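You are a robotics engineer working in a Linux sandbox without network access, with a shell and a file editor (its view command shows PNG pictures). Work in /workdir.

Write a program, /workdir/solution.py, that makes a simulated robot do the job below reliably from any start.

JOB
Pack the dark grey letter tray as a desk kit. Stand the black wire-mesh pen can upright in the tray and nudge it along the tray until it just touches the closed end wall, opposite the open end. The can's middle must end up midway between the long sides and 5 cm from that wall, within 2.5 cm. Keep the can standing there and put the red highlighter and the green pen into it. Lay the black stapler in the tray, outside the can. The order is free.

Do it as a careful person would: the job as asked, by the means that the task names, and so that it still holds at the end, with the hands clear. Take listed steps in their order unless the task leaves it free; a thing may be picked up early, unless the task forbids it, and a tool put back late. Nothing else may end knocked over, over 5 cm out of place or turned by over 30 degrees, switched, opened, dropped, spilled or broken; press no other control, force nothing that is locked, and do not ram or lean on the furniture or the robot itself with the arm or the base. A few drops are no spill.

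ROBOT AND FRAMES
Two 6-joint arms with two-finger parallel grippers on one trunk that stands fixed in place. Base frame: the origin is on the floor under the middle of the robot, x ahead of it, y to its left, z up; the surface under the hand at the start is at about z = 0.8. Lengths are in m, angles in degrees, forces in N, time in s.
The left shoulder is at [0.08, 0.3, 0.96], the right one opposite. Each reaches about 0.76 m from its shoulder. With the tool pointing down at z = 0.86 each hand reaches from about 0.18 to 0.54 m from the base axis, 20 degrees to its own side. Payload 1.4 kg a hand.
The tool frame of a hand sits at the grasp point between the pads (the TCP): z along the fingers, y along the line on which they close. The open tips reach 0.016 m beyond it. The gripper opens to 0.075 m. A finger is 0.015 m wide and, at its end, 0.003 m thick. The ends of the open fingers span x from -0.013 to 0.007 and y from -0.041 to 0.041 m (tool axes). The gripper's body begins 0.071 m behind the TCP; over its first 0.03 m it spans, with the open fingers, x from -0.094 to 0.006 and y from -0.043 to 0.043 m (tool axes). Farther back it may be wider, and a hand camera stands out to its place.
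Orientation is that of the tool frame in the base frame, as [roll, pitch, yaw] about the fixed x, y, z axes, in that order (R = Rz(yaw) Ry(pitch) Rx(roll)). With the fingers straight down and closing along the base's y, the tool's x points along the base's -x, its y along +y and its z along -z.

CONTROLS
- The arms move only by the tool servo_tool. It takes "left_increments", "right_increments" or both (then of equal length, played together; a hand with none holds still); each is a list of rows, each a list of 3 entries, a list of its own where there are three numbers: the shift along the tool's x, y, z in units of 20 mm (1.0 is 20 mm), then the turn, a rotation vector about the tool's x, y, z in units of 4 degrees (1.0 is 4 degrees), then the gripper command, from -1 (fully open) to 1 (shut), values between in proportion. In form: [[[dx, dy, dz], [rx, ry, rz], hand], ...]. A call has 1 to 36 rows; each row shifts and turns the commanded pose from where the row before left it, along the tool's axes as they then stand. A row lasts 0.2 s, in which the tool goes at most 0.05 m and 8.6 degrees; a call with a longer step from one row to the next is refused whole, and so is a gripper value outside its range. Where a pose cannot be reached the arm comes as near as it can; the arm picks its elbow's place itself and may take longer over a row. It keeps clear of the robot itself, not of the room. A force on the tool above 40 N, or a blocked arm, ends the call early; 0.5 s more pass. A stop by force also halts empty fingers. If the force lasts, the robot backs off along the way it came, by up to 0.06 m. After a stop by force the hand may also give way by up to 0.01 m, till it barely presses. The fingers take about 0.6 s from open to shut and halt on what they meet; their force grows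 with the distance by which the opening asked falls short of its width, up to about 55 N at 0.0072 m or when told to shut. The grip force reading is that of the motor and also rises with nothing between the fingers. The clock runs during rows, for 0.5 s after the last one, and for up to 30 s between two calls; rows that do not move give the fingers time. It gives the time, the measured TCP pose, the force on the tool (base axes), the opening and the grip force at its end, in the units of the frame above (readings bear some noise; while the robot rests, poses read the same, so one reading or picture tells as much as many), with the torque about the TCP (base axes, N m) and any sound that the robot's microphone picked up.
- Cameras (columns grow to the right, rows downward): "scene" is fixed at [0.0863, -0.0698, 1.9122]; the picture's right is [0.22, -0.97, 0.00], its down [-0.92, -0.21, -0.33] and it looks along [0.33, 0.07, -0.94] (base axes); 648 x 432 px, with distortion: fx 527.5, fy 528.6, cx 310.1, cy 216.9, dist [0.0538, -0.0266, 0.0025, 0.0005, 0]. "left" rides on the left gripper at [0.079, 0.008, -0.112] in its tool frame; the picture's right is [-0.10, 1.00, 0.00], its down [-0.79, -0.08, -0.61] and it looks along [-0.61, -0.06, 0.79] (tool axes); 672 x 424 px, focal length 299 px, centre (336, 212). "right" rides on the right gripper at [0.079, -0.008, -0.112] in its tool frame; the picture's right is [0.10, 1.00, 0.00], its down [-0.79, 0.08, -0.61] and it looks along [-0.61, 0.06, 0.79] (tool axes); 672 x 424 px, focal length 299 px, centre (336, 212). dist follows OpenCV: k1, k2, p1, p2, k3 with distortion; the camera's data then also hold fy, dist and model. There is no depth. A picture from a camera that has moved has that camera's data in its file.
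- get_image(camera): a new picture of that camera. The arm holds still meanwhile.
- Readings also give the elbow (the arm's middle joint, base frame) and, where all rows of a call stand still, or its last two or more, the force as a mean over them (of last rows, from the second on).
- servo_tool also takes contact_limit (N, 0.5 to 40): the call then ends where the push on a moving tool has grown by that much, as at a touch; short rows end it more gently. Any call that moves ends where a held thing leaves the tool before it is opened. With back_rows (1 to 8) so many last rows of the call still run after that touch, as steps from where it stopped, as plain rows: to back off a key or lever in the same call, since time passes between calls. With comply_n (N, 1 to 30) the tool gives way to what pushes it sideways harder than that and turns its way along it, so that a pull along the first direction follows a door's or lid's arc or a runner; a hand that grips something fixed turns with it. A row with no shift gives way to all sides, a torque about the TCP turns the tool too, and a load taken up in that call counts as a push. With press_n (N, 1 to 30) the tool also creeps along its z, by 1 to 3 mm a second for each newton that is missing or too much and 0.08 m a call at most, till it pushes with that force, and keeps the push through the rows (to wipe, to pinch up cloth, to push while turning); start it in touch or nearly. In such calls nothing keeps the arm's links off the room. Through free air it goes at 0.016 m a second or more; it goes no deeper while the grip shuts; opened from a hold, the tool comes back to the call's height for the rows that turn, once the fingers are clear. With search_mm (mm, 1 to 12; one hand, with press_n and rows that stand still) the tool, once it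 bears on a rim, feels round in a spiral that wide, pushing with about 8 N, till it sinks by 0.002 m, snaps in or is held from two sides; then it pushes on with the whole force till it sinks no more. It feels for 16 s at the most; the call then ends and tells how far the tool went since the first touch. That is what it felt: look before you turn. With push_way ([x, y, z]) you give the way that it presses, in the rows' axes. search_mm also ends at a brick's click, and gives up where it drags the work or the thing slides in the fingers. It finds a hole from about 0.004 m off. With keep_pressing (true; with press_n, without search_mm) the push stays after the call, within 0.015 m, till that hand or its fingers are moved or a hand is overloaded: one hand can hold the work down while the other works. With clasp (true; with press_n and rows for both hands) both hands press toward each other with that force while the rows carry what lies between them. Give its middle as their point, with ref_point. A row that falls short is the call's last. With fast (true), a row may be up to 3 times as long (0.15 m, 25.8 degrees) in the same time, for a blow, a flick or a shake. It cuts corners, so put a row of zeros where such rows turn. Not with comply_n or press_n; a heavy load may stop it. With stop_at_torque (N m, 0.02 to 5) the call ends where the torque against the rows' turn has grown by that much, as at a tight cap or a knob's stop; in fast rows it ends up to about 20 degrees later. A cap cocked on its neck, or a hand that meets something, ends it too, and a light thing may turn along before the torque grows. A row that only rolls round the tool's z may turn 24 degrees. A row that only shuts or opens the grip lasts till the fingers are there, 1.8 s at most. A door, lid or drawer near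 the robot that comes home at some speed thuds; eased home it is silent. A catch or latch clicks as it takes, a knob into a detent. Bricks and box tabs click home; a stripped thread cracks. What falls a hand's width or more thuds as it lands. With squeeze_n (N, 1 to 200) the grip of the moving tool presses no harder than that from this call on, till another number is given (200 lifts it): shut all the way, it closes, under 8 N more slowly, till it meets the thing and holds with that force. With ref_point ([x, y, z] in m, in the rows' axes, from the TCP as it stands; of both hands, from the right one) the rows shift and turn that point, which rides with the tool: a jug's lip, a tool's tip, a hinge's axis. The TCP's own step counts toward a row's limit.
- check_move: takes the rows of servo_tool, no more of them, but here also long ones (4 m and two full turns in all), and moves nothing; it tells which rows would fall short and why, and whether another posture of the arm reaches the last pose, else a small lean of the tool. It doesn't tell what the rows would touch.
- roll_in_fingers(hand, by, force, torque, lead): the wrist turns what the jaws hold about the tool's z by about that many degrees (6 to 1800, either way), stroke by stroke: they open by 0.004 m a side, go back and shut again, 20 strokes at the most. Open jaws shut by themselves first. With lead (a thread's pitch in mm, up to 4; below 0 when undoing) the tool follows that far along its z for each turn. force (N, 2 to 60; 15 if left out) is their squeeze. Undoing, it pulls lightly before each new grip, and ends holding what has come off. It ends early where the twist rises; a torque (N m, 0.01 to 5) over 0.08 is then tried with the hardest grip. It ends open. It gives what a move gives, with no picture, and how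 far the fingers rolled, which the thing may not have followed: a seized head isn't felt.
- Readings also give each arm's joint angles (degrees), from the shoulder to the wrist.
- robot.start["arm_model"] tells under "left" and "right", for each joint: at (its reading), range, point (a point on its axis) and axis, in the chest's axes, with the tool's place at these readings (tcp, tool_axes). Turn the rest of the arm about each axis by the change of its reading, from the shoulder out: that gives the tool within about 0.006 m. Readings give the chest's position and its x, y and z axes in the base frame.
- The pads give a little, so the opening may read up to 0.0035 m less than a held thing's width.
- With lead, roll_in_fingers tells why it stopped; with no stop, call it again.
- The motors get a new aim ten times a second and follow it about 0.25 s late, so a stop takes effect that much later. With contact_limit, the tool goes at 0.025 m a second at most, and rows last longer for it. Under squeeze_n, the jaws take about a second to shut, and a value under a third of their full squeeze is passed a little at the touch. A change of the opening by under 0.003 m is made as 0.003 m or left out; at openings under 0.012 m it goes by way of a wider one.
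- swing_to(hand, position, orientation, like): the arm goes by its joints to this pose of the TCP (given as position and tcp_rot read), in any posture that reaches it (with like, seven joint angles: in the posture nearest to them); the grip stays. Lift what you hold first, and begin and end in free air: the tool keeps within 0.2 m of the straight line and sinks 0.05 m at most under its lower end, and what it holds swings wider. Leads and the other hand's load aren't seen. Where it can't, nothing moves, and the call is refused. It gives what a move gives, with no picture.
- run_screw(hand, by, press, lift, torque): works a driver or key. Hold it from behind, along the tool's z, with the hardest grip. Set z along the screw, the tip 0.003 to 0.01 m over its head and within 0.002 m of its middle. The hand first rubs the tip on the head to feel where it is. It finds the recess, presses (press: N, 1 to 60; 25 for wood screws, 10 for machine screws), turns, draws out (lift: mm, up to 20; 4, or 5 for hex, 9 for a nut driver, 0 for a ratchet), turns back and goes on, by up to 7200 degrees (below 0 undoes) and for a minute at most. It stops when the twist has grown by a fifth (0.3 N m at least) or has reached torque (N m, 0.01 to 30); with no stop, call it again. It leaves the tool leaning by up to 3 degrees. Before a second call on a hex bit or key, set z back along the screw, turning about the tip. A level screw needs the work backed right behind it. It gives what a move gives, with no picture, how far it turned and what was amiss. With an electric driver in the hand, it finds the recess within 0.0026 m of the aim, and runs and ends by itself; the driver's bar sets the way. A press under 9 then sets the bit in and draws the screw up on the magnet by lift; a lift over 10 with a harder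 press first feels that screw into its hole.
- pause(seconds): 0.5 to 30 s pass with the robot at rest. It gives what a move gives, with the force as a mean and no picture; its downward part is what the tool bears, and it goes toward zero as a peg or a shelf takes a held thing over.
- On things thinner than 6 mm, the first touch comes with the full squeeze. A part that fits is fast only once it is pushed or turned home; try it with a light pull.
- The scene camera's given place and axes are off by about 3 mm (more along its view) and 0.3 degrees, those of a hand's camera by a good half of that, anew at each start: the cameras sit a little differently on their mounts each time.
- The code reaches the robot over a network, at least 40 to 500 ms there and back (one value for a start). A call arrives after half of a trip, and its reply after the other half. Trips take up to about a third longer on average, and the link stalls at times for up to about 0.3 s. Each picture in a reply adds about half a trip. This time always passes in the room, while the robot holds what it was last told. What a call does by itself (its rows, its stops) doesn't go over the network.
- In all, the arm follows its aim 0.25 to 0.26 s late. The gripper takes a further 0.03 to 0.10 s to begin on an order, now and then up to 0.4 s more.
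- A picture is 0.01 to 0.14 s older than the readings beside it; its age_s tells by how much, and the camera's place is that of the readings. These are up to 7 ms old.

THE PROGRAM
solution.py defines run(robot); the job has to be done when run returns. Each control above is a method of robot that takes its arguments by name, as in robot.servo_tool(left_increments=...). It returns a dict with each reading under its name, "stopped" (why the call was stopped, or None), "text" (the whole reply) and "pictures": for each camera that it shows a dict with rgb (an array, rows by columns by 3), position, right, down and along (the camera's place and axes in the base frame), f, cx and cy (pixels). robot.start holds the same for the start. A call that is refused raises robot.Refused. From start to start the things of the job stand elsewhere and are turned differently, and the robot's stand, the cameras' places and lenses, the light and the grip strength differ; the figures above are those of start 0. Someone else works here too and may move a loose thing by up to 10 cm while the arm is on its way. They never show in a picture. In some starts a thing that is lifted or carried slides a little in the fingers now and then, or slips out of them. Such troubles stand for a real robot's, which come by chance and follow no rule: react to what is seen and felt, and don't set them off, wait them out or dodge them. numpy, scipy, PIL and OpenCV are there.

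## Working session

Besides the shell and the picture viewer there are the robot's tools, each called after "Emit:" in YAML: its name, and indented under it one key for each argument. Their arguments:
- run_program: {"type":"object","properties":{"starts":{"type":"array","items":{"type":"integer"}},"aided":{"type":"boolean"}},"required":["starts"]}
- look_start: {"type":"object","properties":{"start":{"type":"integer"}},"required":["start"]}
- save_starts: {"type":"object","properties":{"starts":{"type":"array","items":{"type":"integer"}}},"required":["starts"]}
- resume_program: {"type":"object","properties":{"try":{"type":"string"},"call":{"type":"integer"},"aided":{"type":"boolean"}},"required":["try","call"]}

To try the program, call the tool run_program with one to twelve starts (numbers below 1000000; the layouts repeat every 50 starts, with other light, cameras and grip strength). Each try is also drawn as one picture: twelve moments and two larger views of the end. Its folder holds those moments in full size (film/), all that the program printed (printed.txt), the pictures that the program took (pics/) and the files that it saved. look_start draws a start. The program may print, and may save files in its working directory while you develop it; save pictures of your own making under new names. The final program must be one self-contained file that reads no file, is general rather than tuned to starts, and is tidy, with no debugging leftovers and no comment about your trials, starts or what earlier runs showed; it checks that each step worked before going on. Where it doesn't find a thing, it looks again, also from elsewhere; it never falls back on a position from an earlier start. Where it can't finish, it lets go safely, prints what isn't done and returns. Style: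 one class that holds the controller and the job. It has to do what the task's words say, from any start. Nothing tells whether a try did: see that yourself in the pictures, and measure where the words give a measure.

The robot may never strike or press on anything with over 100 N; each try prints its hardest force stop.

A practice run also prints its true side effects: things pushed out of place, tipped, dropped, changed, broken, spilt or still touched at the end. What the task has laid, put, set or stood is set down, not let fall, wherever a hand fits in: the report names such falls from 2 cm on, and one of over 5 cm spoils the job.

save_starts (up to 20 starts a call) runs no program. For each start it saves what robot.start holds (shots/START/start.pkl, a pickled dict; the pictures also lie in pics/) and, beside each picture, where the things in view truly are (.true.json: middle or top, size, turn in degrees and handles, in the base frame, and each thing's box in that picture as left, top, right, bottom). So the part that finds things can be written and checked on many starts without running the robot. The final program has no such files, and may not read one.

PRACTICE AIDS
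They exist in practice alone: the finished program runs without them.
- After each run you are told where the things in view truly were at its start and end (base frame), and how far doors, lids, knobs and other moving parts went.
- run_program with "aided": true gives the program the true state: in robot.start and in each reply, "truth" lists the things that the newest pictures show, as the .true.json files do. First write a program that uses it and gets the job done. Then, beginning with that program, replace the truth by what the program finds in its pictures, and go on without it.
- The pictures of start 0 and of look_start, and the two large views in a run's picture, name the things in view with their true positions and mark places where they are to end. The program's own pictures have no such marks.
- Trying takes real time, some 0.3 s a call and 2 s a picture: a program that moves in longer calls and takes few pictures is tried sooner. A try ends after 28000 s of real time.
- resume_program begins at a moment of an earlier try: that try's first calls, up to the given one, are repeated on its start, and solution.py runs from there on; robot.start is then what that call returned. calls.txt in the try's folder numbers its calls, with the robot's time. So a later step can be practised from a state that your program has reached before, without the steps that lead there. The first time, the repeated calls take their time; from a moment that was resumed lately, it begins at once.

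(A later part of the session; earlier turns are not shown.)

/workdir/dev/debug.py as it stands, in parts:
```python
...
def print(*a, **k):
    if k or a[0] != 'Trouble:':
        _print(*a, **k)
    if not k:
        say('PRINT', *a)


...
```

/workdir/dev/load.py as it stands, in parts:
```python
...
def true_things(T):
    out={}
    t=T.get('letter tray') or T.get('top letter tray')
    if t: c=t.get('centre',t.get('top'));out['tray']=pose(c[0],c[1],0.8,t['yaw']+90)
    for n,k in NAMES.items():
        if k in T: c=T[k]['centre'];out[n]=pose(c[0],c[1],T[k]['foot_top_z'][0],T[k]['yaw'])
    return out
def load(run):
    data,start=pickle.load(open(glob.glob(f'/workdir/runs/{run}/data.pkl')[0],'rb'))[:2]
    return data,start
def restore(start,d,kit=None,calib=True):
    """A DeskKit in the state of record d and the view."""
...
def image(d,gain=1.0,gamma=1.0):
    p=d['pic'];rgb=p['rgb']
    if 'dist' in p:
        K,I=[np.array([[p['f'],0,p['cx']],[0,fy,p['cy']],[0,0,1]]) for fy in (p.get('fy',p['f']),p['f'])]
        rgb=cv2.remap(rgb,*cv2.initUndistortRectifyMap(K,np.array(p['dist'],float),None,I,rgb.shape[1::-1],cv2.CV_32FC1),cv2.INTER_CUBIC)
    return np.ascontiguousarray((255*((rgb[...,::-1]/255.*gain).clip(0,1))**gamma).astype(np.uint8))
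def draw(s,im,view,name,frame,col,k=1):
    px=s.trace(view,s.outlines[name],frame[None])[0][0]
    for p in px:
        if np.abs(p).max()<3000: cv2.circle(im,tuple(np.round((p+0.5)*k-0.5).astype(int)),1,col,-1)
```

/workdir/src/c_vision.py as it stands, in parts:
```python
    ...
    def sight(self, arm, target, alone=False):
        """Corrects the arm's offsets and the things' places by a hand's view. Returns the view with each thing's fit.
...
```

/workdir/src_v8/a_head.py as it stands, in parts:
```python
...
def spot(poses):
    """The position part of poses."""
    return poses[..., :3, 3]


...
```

```bash
cd /workdir && cat src/c_vision.py
```

```text
    # ------------------------------------------------------------------ pictures

    @staticmethod
    def tray_probes():
        length, width = TRAY_OUTSIDE - 0.001
        walls = [(x, side * width, -side, 0) for side in (-1, 1) for x in np.linspace(-0.15, 0.15, 12)]
        walls += [(length, y, 0, 1) for y in np.linspace(-0.105, 0.105, 10)]
        walls += [(-length, y, 0, -1) for y in (-0.108, 0.108)]
        sides = [([[x, y, TRAY_HEIGHT], point], [a, b, 0], 0.05, DARK) for x, y, a, b in walls
                 for point in ([x, y, TRAY_HEIGHT], [x - 0.006 * b, y + 0.006 * a, 0])]
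        lip = [([[0.006 - length, y, 0], [0.005 - length, y, 0.02]], [0, -1, 0], 0.05, DARK)
               for y in np.linspace(-0.075, 0.075, 18)]
        return sides + lip

    @staticmethod
    def can_probes():
        probes = []
        for x, y, _ in circle(1, 0, 24):
            rim = [[r * x, r * y, z] for r in (0.037, CAN_RADIUS) for z in (0.092, CAN_HEIGHT)]
            base = [[r * x, r * y, z] for r in (-CAN_RADIUS, CAN_RADIUS) for z in (0, 0.007)]
            probes += [(rim, [-y, x, 0], 0.002, BLACK), (rim, [y, -x, 0], 0.002, BLACK)]
            probes += [(base, [-y, x, 0], 0.02, BLACK)]
        return probes

    @staticmethod
    def stapler_probes():
        probes = []
        for x in np.linspace(-0.06, 0.06, 12):
            top, half = 0.0578 - 0.125 * x - 1.36 * x ** 2, 0.018 - 0.36 * x ** 2
            cut = ((0.0195, 0.002), (half, top - 0.011), (half - 0.0025, top - 0.007), (0.004, top))
            section = [[x, side * y, z] for side in (-1, 1) for y, z in cut]
            probes += [(section, [way, 0, 0], 0.019, BLACK) for way in (-1, 1)]
        for way, cut in ((-1, ((0.0755, 0.002), (0.07, 0.047), (0.0646, 0.055))),
                         (1, ((0.075, 0.002), (0.073, 0.032), (0.067, 0.042)))):
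            probes += [(np.resize([[way * x, y, z] for x, z in cut], (8, 3)), [0, way, 0], 0.03, BLACK)
                       for y in (-0.008, -0.003, 0.003, 0.008)]
        return probes

    def make_outlines(self):
        """Each thing's outline as probes: a cross-section, the edge's direction, the thickness behind it, a colour."""
        def section(x, radius, height):
            return circle(radius, x, 20)[:, [2, 0, 1]] + [0, 0, height]

        def rod(first, last, count, radius, colour):
            return [(section(x, radius, radius), [way, 0, 0], radius, colour)
                    for x in np.linspace(first, last, count) for way in (-1, 1)]

        def ends(first, last, radius, height, colour):
            return [(section(x, radius, height), [0, way, 0], 0.02, colour) for x, way in ((first, -1), (last, 1))] * 3

        probes = dict(tray=self.tray_probes(), can=self.can_probes(), stapler=self.stapler_probes())
        probes['highlighter'] = (rod(-0.046, 0.01, 9, 0.0078, RED) + rod(0.023, 0.054, 5, 0.0083, RED)
                                 + ends(-0.054, 0.06, 0.0056, 0.008, RED) + ends(0.018, 0.0145, 0, 0.015, RED))
        probes['pen'] = (rod(-0.052, -0.019, 6, 0.0045, GREEN) + rod(-0.006, 0.018, 5, 0.0048, GREEN)
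                         + rod(0.029, 0.05, 4, 0.005, BLACK) + ends(-0.06, 0.022, 0.0035, 0.005, GREEN))
        return {name: Record(**dict(zip(('points', 'along', 'depth', 'colour'), map(np.array, zip(*rows)))))
                for name, rows in probes.items()}

    def white(self, camera):
        """The colour that the pale table top has in a camera."""
        rgb = self.robot.start['pictures'][camera]['rgb'].reshape(-1, 3).astype(np.float32)
        pale = rgb[np.ptp(rgb, axis=1) <= 0.2 * rgb.mean(1)]
        return np.median(pale[pale.mean(1) >= np.percentile(pale.mean(1), 60)], 0)

    @staticmethod
    def undistort(picture):
        """The picture as an ideal camera with square pixels would take it."""
        rgb = picture['rgb'].astype(np.float32)
        if 'dist' not in picture:
            return rgb
        lens, ideal = [np.array([[picture['f'], 0, picture['cx']], [0, fy, picture['cy']], [0, 0, 1]])
                       for fy in (picture.get('fy', picture['f']), picture['f'])]
        maps = cv2.initUndistortRectifyMap(lens, np.array(picture['dist'], float), None, ideal, rgb.shape[1::-1],
                                           cv2.CV_32FC1)
        return cv2.remap(rgb, *maps, cv2.INTER_CUBIC, borderMode=cv2.BORDER_REPLICATE).clip(0, 255)

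    def look(self, arm=None):
        """A view from the scene camera or from a hand: its true pose, a map per colour and what the robot hides."""
        camera = arm.name if arm else 'scene'
        picture = self.robot.get_image(camera=camera)['pictures'][camera]
        rgb = cv2.GaussianBlur(self.undistort(picture), (0, 0), 0.6) / self.white(camera)
        red, green, blue = np.moveaxis(rgb + 0.03, 2, 0)
        given = shift(picture['position'])
        given[:3, :3] = np.transpose([picture['right'], picture['down'], picture['along']])
        light = np.minimum(rgb.mean(2), 0.8) + 0.03
        bluish = np.clip((cv2.GaussianBlur(2 * blue / (red + green), (0, 0), 0.8) - 1.025) / 0.07, 0, 1)
        maps = [light, light + (0.83 - light) * bluish, np.minimum(np.maximum(green, blue) / red, 0.95),
                np.minimum(np.maximum(red, blue) / green, 0.97) ** 2]
        view = Record(close=bool(arm), focal=picture['f'], centre=np.array([picture['cx'], picture['cy']]), pose=given,
                      maps=np.array(maps, np.float32), blurred={})
        if arm:
            view.angles, view.mount = self.measure(arm) - arm.offset, inv(self.read_tool(arm)) @ given
            view.pose = self.camera_pose(arm, view, arm.offset)
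        view.hidden = self.robot_mask(view)
        return view

    def camera_pose(self, arm, view, offset):
        return self.forward(arm, view.angles + offset) @ view.mount

    @staticmethod
    def project(view, points, camera=None):
        """Pixels of points; those behind the camera land far outside the picture."""
        points = np.asarray(points, float)
        local = apply(inv(view.pose if camera is None else camera), points.reshape(-1, 3)).reshape(points.shape)
        return local[..., :2] / np.maximum(local[..., 2:], 1e-3) * view.focal + view.centre

    def paint(self, view, mask, centres, radius):
        """Marks the hull of some balls in a mask."""
        around = circle(radius, 0, 8) @ view.pose[:3, :3].T
        centres = centres[apply(inv(view.pose), centres)[:, 2] > 0.02]
        if len(centres):
            pixels = self.project(view, centres[:, None] + around).reshape(-1, 2)
            cv2.fillConvexPoly(mask, cv2.convexHull(pixels.clip(-9000, 9000).astype(np.int32)), 1)

    def robot_mask(self, view):
        mask = np.zeros(view.maps.shape[1:], np.uint8)
        for arm in self.arms:
            angles = self.measure(arm)
            tool = self.forward(arm, angles)
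            own = norm(spot(view.pose) - spot(tool)) < 0.16
            parts = self.arm_parts(arm, angles)[:1 if own else None]
            fingers = apply(tool, self.finger_points(self.reading[arm.name + '_opening'], 8))
            for centres, radius in parts + [(finger, 0) for finger in np.split(fingers, 2)]:
                self.paint(view, mask, centres, radius + (0.004 if own else 0.012))
            if arm.load:
                centres, radius = self.balls(arm.load.name)
                self.paint(view, mask, apply(tool @ inv(arm.load.grasp), centres), radius + 0.006)
        return mask

    # ------------------------------------------------------------------ finding things

    @staticmethod
    def trace(view, outline, frames, cameras=None):
        """For things at the frames: each probe's pixel, its outward normal, its depth and its outermost point."""
        local = (inv(view.pose if cameras is None else cameras) @ frames).astype(np.float32)
        points = apply(local, outline.points.reshape(-1, 3).astype(np.float32)).reshape((-1,) + outline.points.shape)
        depth = np.maximum(points[..., 2], 0.01)
        x, y = points[..., 0] / depth, points[..., 1] / depth
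        along = outline.along.astype(np.float32) @ np.swapaxes(local[:, :3, :3], 1, 2)
        normal = np.stack([y[..., 0] * along[..., 2] - along[..., 1], along[..., 0] - x[..., 0] * along[..., 2]], -1)
        normal /= norm(normal, axis=-1, keepdims=True) + 1e-6
        outermost = (x * normal[..., :1] + y * normal[..., 1:]).argmax(-1)[..., None]
        pixels = np.concatenate([np.take_along_axis(axis, outermost, -1) for axis in (x, y)], -1)
        chosen = outline.points[np.arange(x.shape[1]), outermost[..., 0]]
        return pixels * view.focal + view.centre, normal, depth[..., 0], chosen

    @staticmethod
    def sample(view, pixels, colour, blur=0):
        """Map values at pixels; not a number where the robot hides them or the picture ends."""
        if blur not in view.blurred:
            maps = np.array([cv2.GaussianBlur(layer, (0, 0), blur) if blur else layer for layer in view.maps])
            maps[:, view.hidden > 0] = maps[:, 0] = maps[:, -1] = np.nan
            view.blurred[blur] = maps.reshape(-1, maps.shape[2])
        rows = view.maps.shape[1]
        x, y = pixels[..., 0].clip(-9, 9000), pixels[..., 1].clip(0, rows - 1) + colour * rows
        return cv2.remap(view.blurred[blur], np.float32(x), np.float32(y), cv2.INTER_LINEAR, borderValue=np.nan)

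    def screened(self, eye, name, points):
        """Which points of a thing the tray's walls or the can hide from a camera at `eye`."""
        line = eye - points
        hidden = np.zeros(line.shape[:-1], bool)
        resting = self.resting()

        def up_to(height):
            return line * np.clip((TABLE + height - points[..., 2:]) / np.maximum(line[..., 2:], 1e-3), 0, 1)

        if name != 'tray' and 'tray' in resting:
            start, end = [apply(inv(resting['tray']), points + way)[..., :2] for way in (0, up_to(TRAY_HEIGHT))]
            inside = (np.abs(start) < TRAY_OUTSIDE).all(-1)
            hidden = (inside != (np.abs(end) < TRAY_OUTSIDE).all(-1)) & ~(inside & (end[..., 0] < -TRAY_OUTSIDE[0]))
        if name != 'can' and 'can' in resting and upright(resting['can']):
            middle, way = (spot(resting['can']) - points)[..., :2], up_to(CAN_HEIGHT)[..., :2]
            share = np.clip((middle * way).sum(-1) / ((way * way).sum(-1) + 1e-9), 0, 1)
            crossing = norm(middle - share[..., None] * way, axis=-1) < CAN_RADIUS
            hidden |= crossing & (points[..., 2] < TABLE + CAN_HEIGHT)
        return hidden

    def match(self, view, name, frames, gap, cameras=None):
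        """How well an outline fits at each frame (0 to 1), looking `gap` pixels to both sides, and the share seen."""
        outline = self.outlines[name]
        pixels, normal, depth, points = self.trace(view, outline, frames, cameras)
        blur = round(gap / 3, 1) if gap > 2 else 0
        inward = np.minimum(gap, outline.depth * view.focal / depth)[..., None]
        outer = self.sample(view, pixels + gap * normal, outline.colour, blur)
        inner = self.sample(view, pixels - inward * normal, outline.colour, blur)
        contrast = np.clip(1.5 * (outer - inner) / np.maximum(outer, inner), -0.3, 1)
        seen = np.isfinite(contrast) & ~self.screened(spot(view.pose), name, apply(frames, points))
        return np.where(seen, contrast, 0.2).mean(1), seen.mean(1)

    def judge(self, view, name, frame, gap):
        """A fit: its frame, how well all of the outline and the part in view fit, and whether that will do."""
        (whole,), (seen,) = self.match(view, name, frame[None], gap)
        score = (whole - 0.2 * (1 - seen)) / max(seen, 0.01)
        return Record(frame=frame, whole=whole, score=score, seen=seen, sure=score > LOOKS[name].sure and seen > 0.12)

    def climb(self, score, spread, gaps, count=120, rounds=5):
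        """Maximises score(changes, gap) over changes of about `spread`, from coarse gaps to fine ones."""
        best, scatter = np.zeros(len(spread)), np.diag(np.square(spread))
        for gap in np.repeat(gaps, rounds):
            tries = self.random.multivariate_normal(best, scatter, count, method='eigh')
            tries[0] = best
            elite = tries[np.argsort(-score(tries, gap))[:count // 6]]
            scatter = 0.3 * scatter + 0.7 * (elite - best).T @ (elite - best) / len(elite)
            best = np.average(elite, 0, np.arange(len(elite), 0, -1))
        return best

    def refine(self, view, name, frame, reach, turn, pull=0.002):
        """The best fit within about `reach` and `turn` of a frame."""
        scale = view.focal / norm(spot(frame) - spot(view.pose))
        fine = max(1.5, 0.0015 * scale)
        spread = np.array([reach, reach, 1e-6, 1e-6 if name == 'can' and upright(frame) else turn])

        def score(changes, gap):
            return self.match(view, name, displaced(frame, changes), gap)[0] - pull * ((changes / spread) ** 2).sum(1)

        best = self.climb(score, spread, np.geomspace(max(fine, 0.9 * reach * scale), fine, 3))
        return self.judge(view, name, displaced(frame, best), fine)

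    def search(self, view, name, middle=WORKPLACE, reach=0.5, fallen=False):
        """The best few fits of a thing around a place. A wide search skips the places that lack its colour."""
        look = FALLEN_CAN if fallen else LOOKS[name]
        steps = np.arange(-reach, reach, look.step)
        cells = lattice(middle[0] + steps, middle[1] + steps, TABLE)
        cells[..., 2] += TRAY_FLOOR * (name != 'tray') * self.in_tray(cells)
        value = self.sample(view, self.project(view, cells + [0, 0, look.height]), look.colour)
        kernel = cv2.getStructuringElement(cv2.MORPH_ELLIPSE, (2 * int(look.core / look.step) + 1,) * 2)
        likely = cv2.filter2D((value < look.level).astype(np.float32), -1, kernel / kernel.sum()) > look.fill
        cells = cells[(likely | (reach <= NEAR)) & (cells[..., 0] > 0.18)]
        if not len(cells):
            return []
        index, yaw = grid(np.arange(len(cells)), np.arange(0., 360, look.turn))
        frames = pose(*cells[index].T, yaw) @ (LYING if fallen else np.eye(4))
        gap = max(2, 0.9 * look.step * view.focal / norm(spot(frames).mean(0) - spot(view.pose)))
        parts = np.array_split(frames, len(frames) // 2000 + 1)
        score = np.concatenate([self.match(view, name, part, gap)[0] for part in parts])
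        fits = []
        while len(fits) < 5 and score.max() > -1:
            best = frames[score.argmax()]
            fits.append(self.refine(view, name, best, look.step, look.turn / 2, 0))
            for seen in (best, fits[-1].frame):
                alike = (frames[:, :3, :3] * seen[:3, :3]).sum((1, 2)) > 2.6
                score[alike & (norm(spot(frames) - spot(seen), axis=1) < 0.03)] = -1
        return sorted(fits, key=lambda fit: -fit.whole)

    def find_in_can(self, view, name):
        """The fit of a pen that stands in the can, scored by the share of its coloured part that shows, or None."""
        length, width, _ = SIZES[name]
        radius = (CAN_BORE - width / 2) * self.random.uniform(0, 1, (2, 4000)) ** 0.3
        turn = self.random.uniform(0, 2 * np.pi, (2, 4000))
        foot, rim = np.stack([radius * np.cos(turn), radius * np.sin(turn), 0 * turn + [[CAN_FLOOR], [CAN_HEIGHT]]], -1)
        axis = (rim - foot) / norm(rim - foot, axis=1, keepdims=True)
        along = axis * self.random.choice([-1, 1], (4000, 1))
        frames = (self.things['can'] @ shift(foot + length / 2 * axis)
                  @ pose(yaw=bearing(along), pitch=-np.degrees(np.arcsin(along[:, 2]))) @ pose(z=-width / 2))
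        points = np.linspace([-0.055, 0, width / 2], [0.055 if name == 'highlighter' else 0.02, 0, width / 2], 20)
        value = self.sample(view, self.project(view, apply(frames, points)), LOOKS[name].colour)
        score = np.clip(np.nan_to_num(LOOKS[name].level + 0.15 - value) / 0.25, 0, 1).mean(1)
        return Record(frame=frames[score.argmax()], score=score.max()) if score.max() > 0.3 else None

    def face_mouth(self, view, fit):
        """The fit of a fallen can, turned end for end if a close view shows the solid bottom at the other end."""
        turned = self.refine(view, 'can', fit.frame @ inv(LYING) @ pose(yaw=180) @ LYING, 0.003, 2)
        disc = np.vstack([circle(radius, 0, 12) for radius in (0.012, 0.02, 0.028)])
        bottom, mouth = self.sample(view, self.project(view, apply(np.array([fit.frame, turned.frame]), disc)), BLACK)
        darker = np.nan_to_num(mouth - bottom).mean()
        return fit if fit.score + darker > turned.score else turned

    def find_resting(self, view, name, middle, reach, wrong):
        """The best fit of a thing on the table or in the tray, the more like its last pose the better, or None."""
        known = self.things.get(name)
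        origin, leash = (WORKPLACE, LOOKS[name].leash) if known is None else (ground(name, known), 0.12)

        def away(fit, place):
            return norm((ground(name, fit.frame) - place)[:2])

        def bonus(fit):
            alike = 1 if known is None else fit.frame[:3, 0] @ known[:3, 0]
            hidden = fit.seen < (0.3 if upright(fit.frame) else 0.6)
            if hidden or name == 'tray' and alike < 0.5 or any(away(fit, place) < 0.02 for place in wrong):
                return -1
            stayed = (away(fit, origin) < 0.01) * (0.04 + 0.06 * (alike > 0.98))
            return stayed - 1.5 * max(away(fit, origin) - leash, 0) - 0.08 * (not upright(fit.frame))

        def worth(fit):
            shaded = name in PENS and self.in_tray(spot(fit.frame))
            return min(fit.score + 0.08 * shaded, fit.whole + 0.15) + bonus(fit)

        fits = self.search(view, name, middle, reach)
        if known is not None:
            fits += self.search(view, name, origin, NEAR) + [self.refine(view, name, known, 0.005, 3)]
        settled = [worth(fit) for fit in fits if known is None or away(fit, origin) < 0.01]
        may_have_fallen = name == 'can' and (self.tries['can'] or self.tries['search', 'can'] > 1)
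        if may_have_fallen and max(settled, default=0) < LOOKS[name].found + 0.1 * (known is not None):
            fits += self.search(view, name, middle, min(reach, 0.35), fallen=True)
        fits = [fit for fit in fits if worth(fit) > LOOKS[name].found]
        best = max(fits, key=(lambda fit: fit.whole + bonus(fit)) if name in PENS else worth, default=None)
        if best and view.close and name == 'can' and not upright(best.frame):
            return self.face_mouth(view, best)
        return best

    def locate(self, view, name, middle=WORKPLACE, reach=0.5, wrong=()):
        """Looks for a thing in a view, except at the `wrong` places, and notes where it is. Returns its success."""
        inside = None
        if name in SIZES and 'can' in self.done:
            inside = self.find_in_can(view, name) if view.close and name in PENS else None
            view = Record(**{**vars(view), 'blurred': {}, 'hidden': view.hidden.copy()})
            top = circle(0.06, 0.135, 12) if name in PENS else circle(CAN_RADIUS, CAN_HEIGHT, 12)
            self.paint(view, view.hidden, apply(self.things['can'], np.vstack([circle(CAN_RADIUS, 0, 12), top])), 0.004)
        fit = self.find_resting(view, name, middle, reach, wrong) or inside
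        if not fit:
            return False
        if name == 'tray':
            for other, frame in self.things.items():
                if other != name and self.in_tray(spot(frame)):
                    self.things[other] = fit.frame @ inv(self.things[name]) @ frame
        self.things[name] = fit.frame
        if fit is inside:
            self.done.add(name)
        elif name in PENS:
            self.done.discard(name)
        return True

    def map_clutter(self, view):
        """Notes how far each table cell is from anything dark or coloured that is not one of the job's things."""
        ours = np.zeros_like(view.hidden)
        for name, frame in self.things.items():
            centres, radius = (TRAY_CORNERS, 0) if name == 'tray' else self.balls(name)
            self.paint(view, ours, apply(frame, centres), radius + 0.012)
        cells = lattice(np.arange(120) / 100, np.arange(-70, 70) / 100, TABLE + 0.01)
        pixels = self.project(view, cells)
        dark, red, green = [self.sample(view, pixels, colour) for colour in (DARK, RED, GREEN)]
        other = ~((dark > 0.5) & (red > 0.8) & (green > 0.75)) & (cells[..., 0] > self.front - 0.03)
        other &= cv2.remap(ours, *np.moveaxis(pixels, -1, 0).astype(np.float32), cv2.INTER_NEAREST) == 0
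        other = cv2.morphologyEx(other.astype(np.uint8), cv2.MORPH_OPEN, np.ones((2, 2), np.uint8))
        self.clutter = cv2.distanceTransform(1 - other, cv2.DIST_L2, 5) / 100

    def from_clutter(self, points):
        """The level distance of points from the clutter."""
        cell = np.clip(np.round(points[..., :2] * 100).astype(int) + [0, 70], 0, np.subtract(self.clutter.shape, 1))
        return self.clutter[cell[..., 0], cell[..., 1]] - 0.005

    # ------------------------------------------------------------------ hand cameras

    def landmarks(self, name):
        """Some points on a thing's outline."""
        return apply(self.things[name], self.outlines[name].points[::4, 1])

    def viewpoint(self, arm, name, points, near=None):
        """A free posture, close to `near`, with a good view of a thing's points and of some of the tray."""
        view, middle = self.look(arm), np.mean(points, 0)
        leash = 40
        if near is None:
            near, leash = np.array([bearing(middle - arm.root), 25, 70, 45, 0, 0]), 150
        spread = np.outer(self.random.choice([0.25, 0.5, 1, 2], 8000), [8, 14, 18, 22, 14, 20])
        angles = np.vstack([near, self.random.normal(near, spread)]).clip(LOWEST, HIGHEST)
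        tools = self.forward(arm, angles)
        cameras = tools @ view.mount
        view.hidden = cv2.dilate(np.pad(view.hidden[1:-1, 1:-1], 1, constant_values=1), np.ones((31, 31)))

        def share(name, points):
            local = apply(inv(cameras), points)
            pixels = local[..., :2] / np.maximum(local[..., 2:], 1e-3) * view.focal + view.centre
            seen = np.isfinite(self.sample(view, pixels, DARK))
            return (seen & ~self.screened(spot(cameras)[:, None], name, points)).mean(1)

        shown, line = share(name, points), spot(cameras) - middle
        distance = norm(line, axis=1)
        steepness = line[:, 2] / distance
        cost = norm((angles - near) * POSTURE_WEIGHTS, axis=1) / leash + distance / 0.3
        cost += 4 * np.maximum(0.55 - steepness, 0) - steepness - 4 * shown
        if 'tray' in self.things:
            cost -= 2.5 * np.minimum(share('tray', self.landmarks('tray')), 0.4)
        if name == 'can' and name in self.things and not upright(self.things[name]):
            cost -= 3 * np.minimum(np.abs(line @ self.things[name][:3, 2]) / distance, 0.6)
        if arm.load and arm.load.name not in PENS:
            cost += 3 * norm(tools[:, 2, :3] - tools[0, 2, :3], axis=1)
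        high = spot(tools)[:, 2] > min(spot(tools[0])[2] - 0.001, TABLE + 0.14)
        good = np.flatnonzero(high & (self.leeway(arm, tools) > 2) & (shown > 0.1))
        good = good[np.argsort(cost[good])[:1000]]
        gap = self.clearance(arm, angles[good])
        if not np.any(gap > 0.02):
            raise RuntimeError('the %s hand has no place to look from' % arm.name)
        return angles[good[np.argmin(cost[good] + 40 * np.maximum(0.04 - gap, 0) + 100 * (gap <= 0.02))]]

    def show(self, arm, name, near=None):
        """Shows a thing to the hand camera and sights it. Returns the view."""
        self.travel(arm, self.viewpoint(arm, name, self.landmarks(name), near))
        return self.sight(arm, name)

    def find_edges(self, view, name, frame):
        """The outline's points that lie near a clear edge, their normals and where along these the edge is."""
        outline = self.outlines[name]
        pixels, normal, _, points = [part[0] for part in self.trace(view, outline, frame[None])]
        steps = np.arange(-5, 5.1, 0.5)
        profile = self.sample(view, pixels[:, None] + steps[:, None] * normal[:, None], outline.colour[:, None])
        rise = profile[:, 4:] - profile[:, :-4]
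        good = np.isfinite(rise).all(1) & (np.nan_to_num(rise).max(1) > 0.1)
        good &= ~self.screened(spot(view.pose), name, apply(frame, points))
        weight = np.maximum(rise[good] - 0.6 * rise[good].max(1, keepdims=True), 0)
        return points[good], normal[good], (pixels * normal).sum(1)[good] + weight @ steps[2:-2] / weight.sum(1)

    def misses(self, view, edges, frame, camera=None):
        """How far a thing at a frame misses the edges found, with far misses counting less."""
        points, normal, found = edges
        miss = (self.project(view, apply(frame, points), camera) * normal).sum(1) - found
        return miss / (1 + (miss / 2) ** 2) ** 0.35 / 2.5

    def sight(self, arm, target, alone=False):
        """Corrects the arm's offsets and the things' places by a hand's view. Returns the view with each thing's fit.

        The offsets drift with the posture, so the doubt about them grows on the way from one sighting to the next.
        """
        view = self.look(arm)
        away = 0 if arm.sighted is None else norm((view.angles - arm.sighted) * POSTURE_WEIGHTS)
        root = np.linalg.cholesky(arm.doubt + np.diag(OFFSET_DRIFT ** 2) * min(0.1 + away / 50, 2))
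        frames = {name: frame for name, frame in self.resting().items()
                  if (name == target or not alone) and self.match(view, name, frame[None], 2)[1] > 0.1}

        def camera(scaled):
            return self.camera_pose(arm, view, arm.offset + scaled @ root.T)

        def score(scaled, gap):
            cameras = camera(scaled)
            return sum(self.match(view, name, frame[None], gap, cameras)[0] * (1 if name in (target, 'tray') else 0.4)
                       for name, frame in frames.items()) - 0.004 * (scaled ** 2).sum(1)

        tries = np.array([self.climb(score, np.full(6, size), gaps, 200, 5)
                          for size, gaps in ((1.5, (24, 12, 6, 3)), (1, (16, 8, 4, 2.5)), (0.7, (8, 5, 3, 2.5)))])
        scaled = tries[score(tries, 3).argmax()]
        view.pose = camera(scaled)
        view.fits = {name: self.refine(view, name, frame, 0.002, 1, 0.01) for name, frame in frames.items()}
        edges = {name: self.find_edges(view, name, fit.frame) for name, fit in view.fits.items() if fit.sure}
        if sum(len(points) for points, _, _ in edges.values()) < 12:
            view.pose = camera(np.zeros(6))
            return view

        def places(values):
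            return {name: displaced(frames[name], change * [0.002, 0.002, 0.0007, 0.3 if name == 'tray' else 1.5])
                    for name, change in zip(edges, values[6:].reshape(-1, 4))}

        def errors(values):
            eye = camera(values[:6])
            return np.concatenate([values] + [self.misses(view, edges[name], frame, eye)
                                              for name, frame in places(values).items()])

        best = least_squares(errors, np.r_[scaled, np.zeros(4 * len(edges))], max_nfev=20)
        for name, frame in places(best.x).items():
            self.things[name] = pose(z=frames[name][2, 3] - frame[2, 3]) @ frame
        arm.offset, arm.angles = arm.offset + root @ best.x[:6], arm.angles + root @ best.x[:6]
        arm.doubt, arm.sighted = root @ inv(best.jac.T @ best.jac)[:6, :6] @ root.T, view.angles
        view.pose = camera(np.zeros(6))
        return view

    def sight_load(self, arm):
        """Raises if the load is gone. Returns how far it has moved in the fingers, which only a can shows clearly."""
        load = arm.load
        if self.reading[arm.name + '_opening'] < load.hold.span[0]:
            raise RuntimeError('the %s is not in the fingers' % load.name)
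        if load.hold is not HOLDS['can']:
            return 0
        arm.load = None
        view = self.look(arm)
        arm.load = load
        tool = self.forward(arm, self.measure(arm))

        def frames(scaled):
            return tool @ pose(*(scaled * [0.004, 0.001, 0.003, 2, 7, 4]).T) @ inv(load.planned)

        def score(scaled, gap):
            return self.match(view, 'can', frames(scaled), gap)[0] - 0.004 * (scaled ** 2).sum(1)

        tries = np.array([self.climb(score, np.ones(6), gaps, 200) for gaps in ((30, 14, 7, 4), (14, 8, 5, 4))])
        scaled = tries[score(tries, 4).argmax()]
        fit, believed = self.judge(view, 'can', frames(scaled), 4), tool @ inv(load.grasp)
        if not fit.sure:
            raise RuntimeError('the can is not in the fingers')
        if fit.score < self.judge(view, 'can', believed, 4).score + 0.06:
            return 0
        edges = self.find_edges(view, 'can', fit.frame)
        best = least_squares(lambda values: np.r_[values, 5 * self.misses(view, edges, frames(values))], scaled)
        load.grasp = inv(frames(best.x)) @ tool
        return norm(np.subtract(*apply(np.array([frames(best.x), believed]), self.balls('can')[0])), axis=1).max()

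    def resting(self):
        """The things that rest on the table or on the tray's floor."""
        away = [arm.load.name for arm in self.arms if arm.load] + [name for name in PENS if name in self.done]
        return {name: frame for name, frame in self.things.items() if name not in away}
```

```bash
cd /workdir && cat dev/load.py; cat dev/z4.py | head -50; awk '/SURVEY #167/,/SURVEY #310/' runs/028_start113/log.txt | grep "sight" | cut -c1-200
```

```text
import sys,pickle,glob,time;sys.path.insert(0,'/workdir/dev')
exec(''.join(open('/workdir/src/'+f).read() for f in('a_head.py','b_motion.py','c_vision.py','d_job.py','e_tail.py')))
from mont import mont
np.set_printoptions(suppress=True,linewidth=200,precision=3)
NAMES={'can':'pen pot','highlighter':'highlighter','pen':'pen','stapler':'stapler'}
def true_things(T):
    out={}
    t=T.get('letter tray') or T.get('top letter tray')
    if t: c=t.get('centre',t.get('top'));out['tray']=pose(c[0],c[1],0.8,t['yaw']+90)
    for n,k in NAMES.items():
        if k in T: c=T[k]['centre'];out[n]=pose(c[0],c[1],T[k]['foot_top_z'][0],T[k]['yaw'])
    return out
def load(run):
    data,start=pickle.load(open(glob.glob(f'/workdir/runs/{run}/data.pkl')[0],'rb'))[:2]
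    return data,start
def restore(start,d,kit=None,calib=True):
    """A DeskKit in the state of record d and the view."""
    r=Record(start=start,get_image=lambda camera:{'pictures':{camera:d['pic']}})
    s=kit or DeskKit(r);s.robot=r
    s.reading=d['reading'];s.things=dict(d['things']);s.done=set(d.get('done',d.get('packed')));s.scores=d.get('scores',{})
    for a,v in zip(s.arms,d['arms']):
        if calib: a.offset=v['offset'].copy();a.doubt=v.get('doubt',a.doubt);a.sighted=v.get('sighted')
        a.load=v['load'] and Record(**v['load']);a.angles=s.measure(a)
    arm={'left':s.arms[0],'right':s.arms[1]}.get(d['cam'])
    return s,arm,s.look(arm)
def image(d,gain=1.0,gamma=1.0):
    p=d['pic'];rgb=p['rgb']
    if 'dist' in p:
        K,I=[np.array([[p['f'],0,p['cx']],[0,fy,p['cy']],[0,0,1]]) for fy in (p.get('fy',p['f']),p['f'])]
        rgb=cv2.remap(rgb,*cv2.initUndistortRectifyMap(K,np.array(p['dist'],float),None,I,rgb.shape[1::-1],cv2.CV_32FC1),cv2.INTER_CUBIC)
    return np.ascontiguousarray((255*((rgb[...,::-1]/255.*gain).clip(0,1))**gamma).astype(np.uint8))
def draw(s,im,view,name,frame,col,k=1):
    px=s.trace(view,s.outlines[name],frame[None])[0][0]
    for p in px:
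        if np.abs(p).max()<3000: cv2.circle(im,tuple(np.round((p+0.5)*k-0.5).astype(int)),1,col,-1)
import sys;sys.path.insert(0,'dev')
from geo import *;from mont import mont
ims=[]
for f,c,h in(('runs/003_start0/pics/024_left.png',(305,120),110),('runs/003_start0/pics/010_right.png',(525,80),110),('runs/003_start0/pics/021_left.png',(350,100),110)):
    ims.append(zoom(loadpic(f),c,h,3,0.8)[0])
mont(ims,'v/a.png',3)
  sight #171 l show<approach<pick<work [-11  57  34  72   5 -44] off [-2.2 -3.9  5.6 -2.5  4.7 -2.8] jump [-6 1 -3] tra 0.51/0.6[-2 0]+0 *can 0.36/1.0[-41 -22]
  sight #175 l descend<pick<work [-11  59  35  67   4 -43] off [-2.  -4.1  6.3 -3.4  4.6 -3.2] jump [2 1 -1] tra 0.53/0.5[-1 1]+0 *can 0.33/1.0[-41 -24]
  sight #177 l descend<pick<work [-11  63  30  68   4 -43] off [-1.9 -4.2  6.9 -3.6  4.5 -3.6] jump [-1 0 -2] tra 0.58/0.5[-0 1]+0 *can 0.33/1.0[-39 -24]
  sight #194 l check<find<survey<survey<work [-22  19  81  76  17 -74] off [-2.1 -4.8  6.  -3.8  3.5 -4.3] jump [3 -6 7] *tra 0.68/0.5[-5 0]+0
  sight #199 l show<approach<pick<work [ 41  34  98  66 -49 -33] off [ 0.  -4.   6.2 -5.6  2.5 -1.3] jump [-1 13 -6] tra 0.36/0.6[-5 1]+0 *can 0.63/0.7[-6 -52]
  sight #203 l descend<pick<work [ 31  36 106  63 -34 -52] off [ 0.1 -3.7  6.1 -5.5  2.4 -1.3] jump [0 1 -0] *can 0.41/0.8[-6 -53]
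  sight #205 l descend<pick<work [ 29  35 110  59 -35 -54] off [ 0.2 -3.6  5.9 -5.2  1.8 -1.3] jump [1 -0 1] *can 0.43/0.7[-7 -53]
  sight #214 l show<approach<put<put<work [-19  42  62  31  19 -10] off [-0.  -3.7  5.9 -4.8  1.3 -2.4] jump [-2 -4 0] *tra 0.89/0.3[-5 1]+0
  sight #219 l descend<put<put<work [-18  40  71  21  21 -13] off [-0.1 -3.8  5.8 -4.5  1.3 -2.6] jump [-1 -0 0] *tra 0.91/0.4[-5 1]+0
  sight #221 l descend<put<put<work [-17  41  76  15  21 -13] off [-0.1 -3.8  5.8 -4.4  1.2 -2.6] jump [-0 -0 -0] *tra 0.89/0.4[-5 1]+0
  sight #230 l check<find<survey<survey<work [-35  39  40  63  49  46] off [-1.3 -4.9  6.5 -3.9  2.5 -3.3] jump [-8 -4 7] *tra 0.87/0.7[-3 -1]+1
  sight #235 l show<approach<push_can<push_can< [-12  58  30  55 -12 -14] off [-0.8 -3.8  7.  -5.2  3.1 -3.1] jump [5 6 -12] tra 0.78/0.5[-4 -1]+0 *can 0.56/0.8[1 -1]
  sight #239 l descend<push_can<push_can<nudge< [-12  62  34  34 -18   7] off [-0.9 -3.7  7.1 -5.7  3.1 -3.2] jump [1 -1 0] tra 0.79/0.4[-5 -0]+0 *can 0.85/0.4[1 -1]
  sight #241 l descend<push_can<push_can<nudge< [-12  64  34  34 -18   7] off [-1.  -3.6  7.  -5.8  3.2 -3.2] jump [0 -1 -0] tra 0.58/0.3[-6 1]+0 *can 0.72/0.6[1 -1]
  sight #253 l check<find<survey<survey<work [-12  31  66  54  -4  -2] off [-1.2 -4.9  7.3 -5.5  2.8 -3. ] jump [-3 -1 8] *tra 0.79/0.6[-3 -1]+0
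  sight #258 l show<approach<push_can<push_can< [-22  52  25  76  28  29] off [-1.7 -4.8  8.1 -4.7  3.3 -3.3] jump [-5 -2 -5] tra 0.54/0.7[-3 -0]+0 *can 0.47/0.9[-3 -1]
  sight #262 l descend<push_can<push_can<nudge< [-25  61  32  55  23  13] off [-1.3 -4.5  8.4 -6.1  3.3 -3.4] jump [5 3 -2] tra 0.79/0.5[-5 -0]+0 *can 0.65/0.5[-2 -2]
  sight #264 l descend<push_can<push_can<nudge< [-26  62  34  54  23  13] off [-1.2 -4.4  8.2 -6.3  3.3 -3.6] jump [1 -0 -0] tra 0.78/0.5[-6 0]+0 *can 0.60/0.6[-2 -2]
  sight #276 l check<find<survey<survey<work [-16  38  54  65  -5  16] off [-1.2 -5.2  8.1 -5.8  3.1 -3.5] jump [-2 0 7] *tra 0.74/0.7[-4 -1]+0
  sight #281 l show<approach<pick<work [-37  38  70  38   0  14] off [-1.5 -4.6  7.4 -5.8  3.5 -3.1] jump [2 -3 -0] tra 0.76/0.4[-5 2]+0 can 0.41/0.0[-5 -2] *sta 0.50/0.8[-7 0]-0 hig 0.63/0.2[-5 0]-0
  sight #285 l descend<pick<work [-41  43  73  23  -2   1] off [-1.5 -3.9  7.2 -6.   3.3 -3. ] jump [-0 -1 -5] tra 0.43/0.3[-5 4]+0 *sta 0.35/0.7[-7 -2]-0 hig 0.73/0.1[-6 1]-0
  sight #287 l descend<pick<work [-41  44  77  18  -2   1] off [-1.5 -3.7  7.2 -6.1  3.4 -3.1] jump [1 0 -1] tra 0.36/0.3[-5 4]+0 *sta 0.35/0.8[-7 -2]-0 hig 0.73/0.1[-7 1]-0
  sight #294 l show<approach<put<put<work [-10  67  22  46 -14  11] off [-0.9 -3.7  7.3 -5.1  3.5 -2.7] jump [-2 8 -4] *tra 0.88/0.4[-5 3]+0
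  sight #298 l descend<put<put<work [-10  67  29  40 -13  12] off [-0.8 -3.8  7.2 -5.1  3.3 -2.7] jump [1 0 2] *tra 0.81/0.4[-5 3]+0 can 0.28/0.1[-5 -2]
  sight #300 l descend<put<put<work [-10  70  26  40 -12  12] off [-0.8 -3.7  7.2 -5.1  3.4 -2.6] jump [-0 0 -1] *tra 0.86/0.4[-5 3]+0
  sight #309 l check<find<survey<survey<work [-19  39  52  62   9  36] off [-1.5 -4.7  7.  -4.8  3.4 -3.3] jump [-3 -6 8] *tra 0.73/0.7[-4 0]+0
```

```bash
cd /workdir && export OMP_NUM_THREADS=1 OPENBLAS_NUM_THREADS=1 && cat > dev/q1.py <<'E'
import sys;sys.path.insert(0,'dev')
from load import *
data,start=load('028_start113')
ims=[]
for d in data:
    if d['call'] in (55,103):
        s,arm,view=restore(start,d)
        view=s.sight(arm,'tray',alone=True)
        T=true_things(d['truth'])
        im=cv2.resize(image(d,1.3,0.7),None,fx=2,fy=2,interpolation=cv2.INTER_CUBIC)
        draw(s,im,view,'tray',s.things['tray'],(0,255,0),2)
        can=s.things['tray']@inv(T['tray'])@T['can']
        draw(s,im,view,'can',can,(0,0,255),2)
        ims.append(im)
        print(d['call'],spot(view.pose),arm.offset,view.focal,view.centre,{k:v for k,v in d['pic'].items() if k!='rgb'})
cv2.imwrite('v/a.png',np.vstack(ims))
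E
python3 dev/q1.py
```

```text
55 [0.431 0.194 1.019] [-1.263 -1.497  1.42  -2.035  3.642 -3.137] 299.4 [336. 212.] {'position': array([0.434, 0.205, 1.016]), 'right': array([ 0.389,  0.916, -0.101]), 'down': array([ 0.28 , -0.013,  0.96 ]), 'along': array([ 0.878, -0.401, -0.261]), 'f': 299.4, 'cx': 336.0, 'cy': 212.0, 'age_s': 0.027}
103 [0.418 0.189 1.028] [-1.113 -1.276  1.392 -2.394  3.186 -3.43 ] 299.4 [336. 212.] {'position': array([0.419, 0.201, 1.027]), 'right': array([ 0.324,  0.943, -0.08 ]), 'down': array([ 0.377, -0.051,  0.925]), 'along': array([ 0.868, -0.33 , -0.372]), 'f': 299.4, 'cx': 336.0, 'cy': 212.0, 'age_s': 0.022}
```

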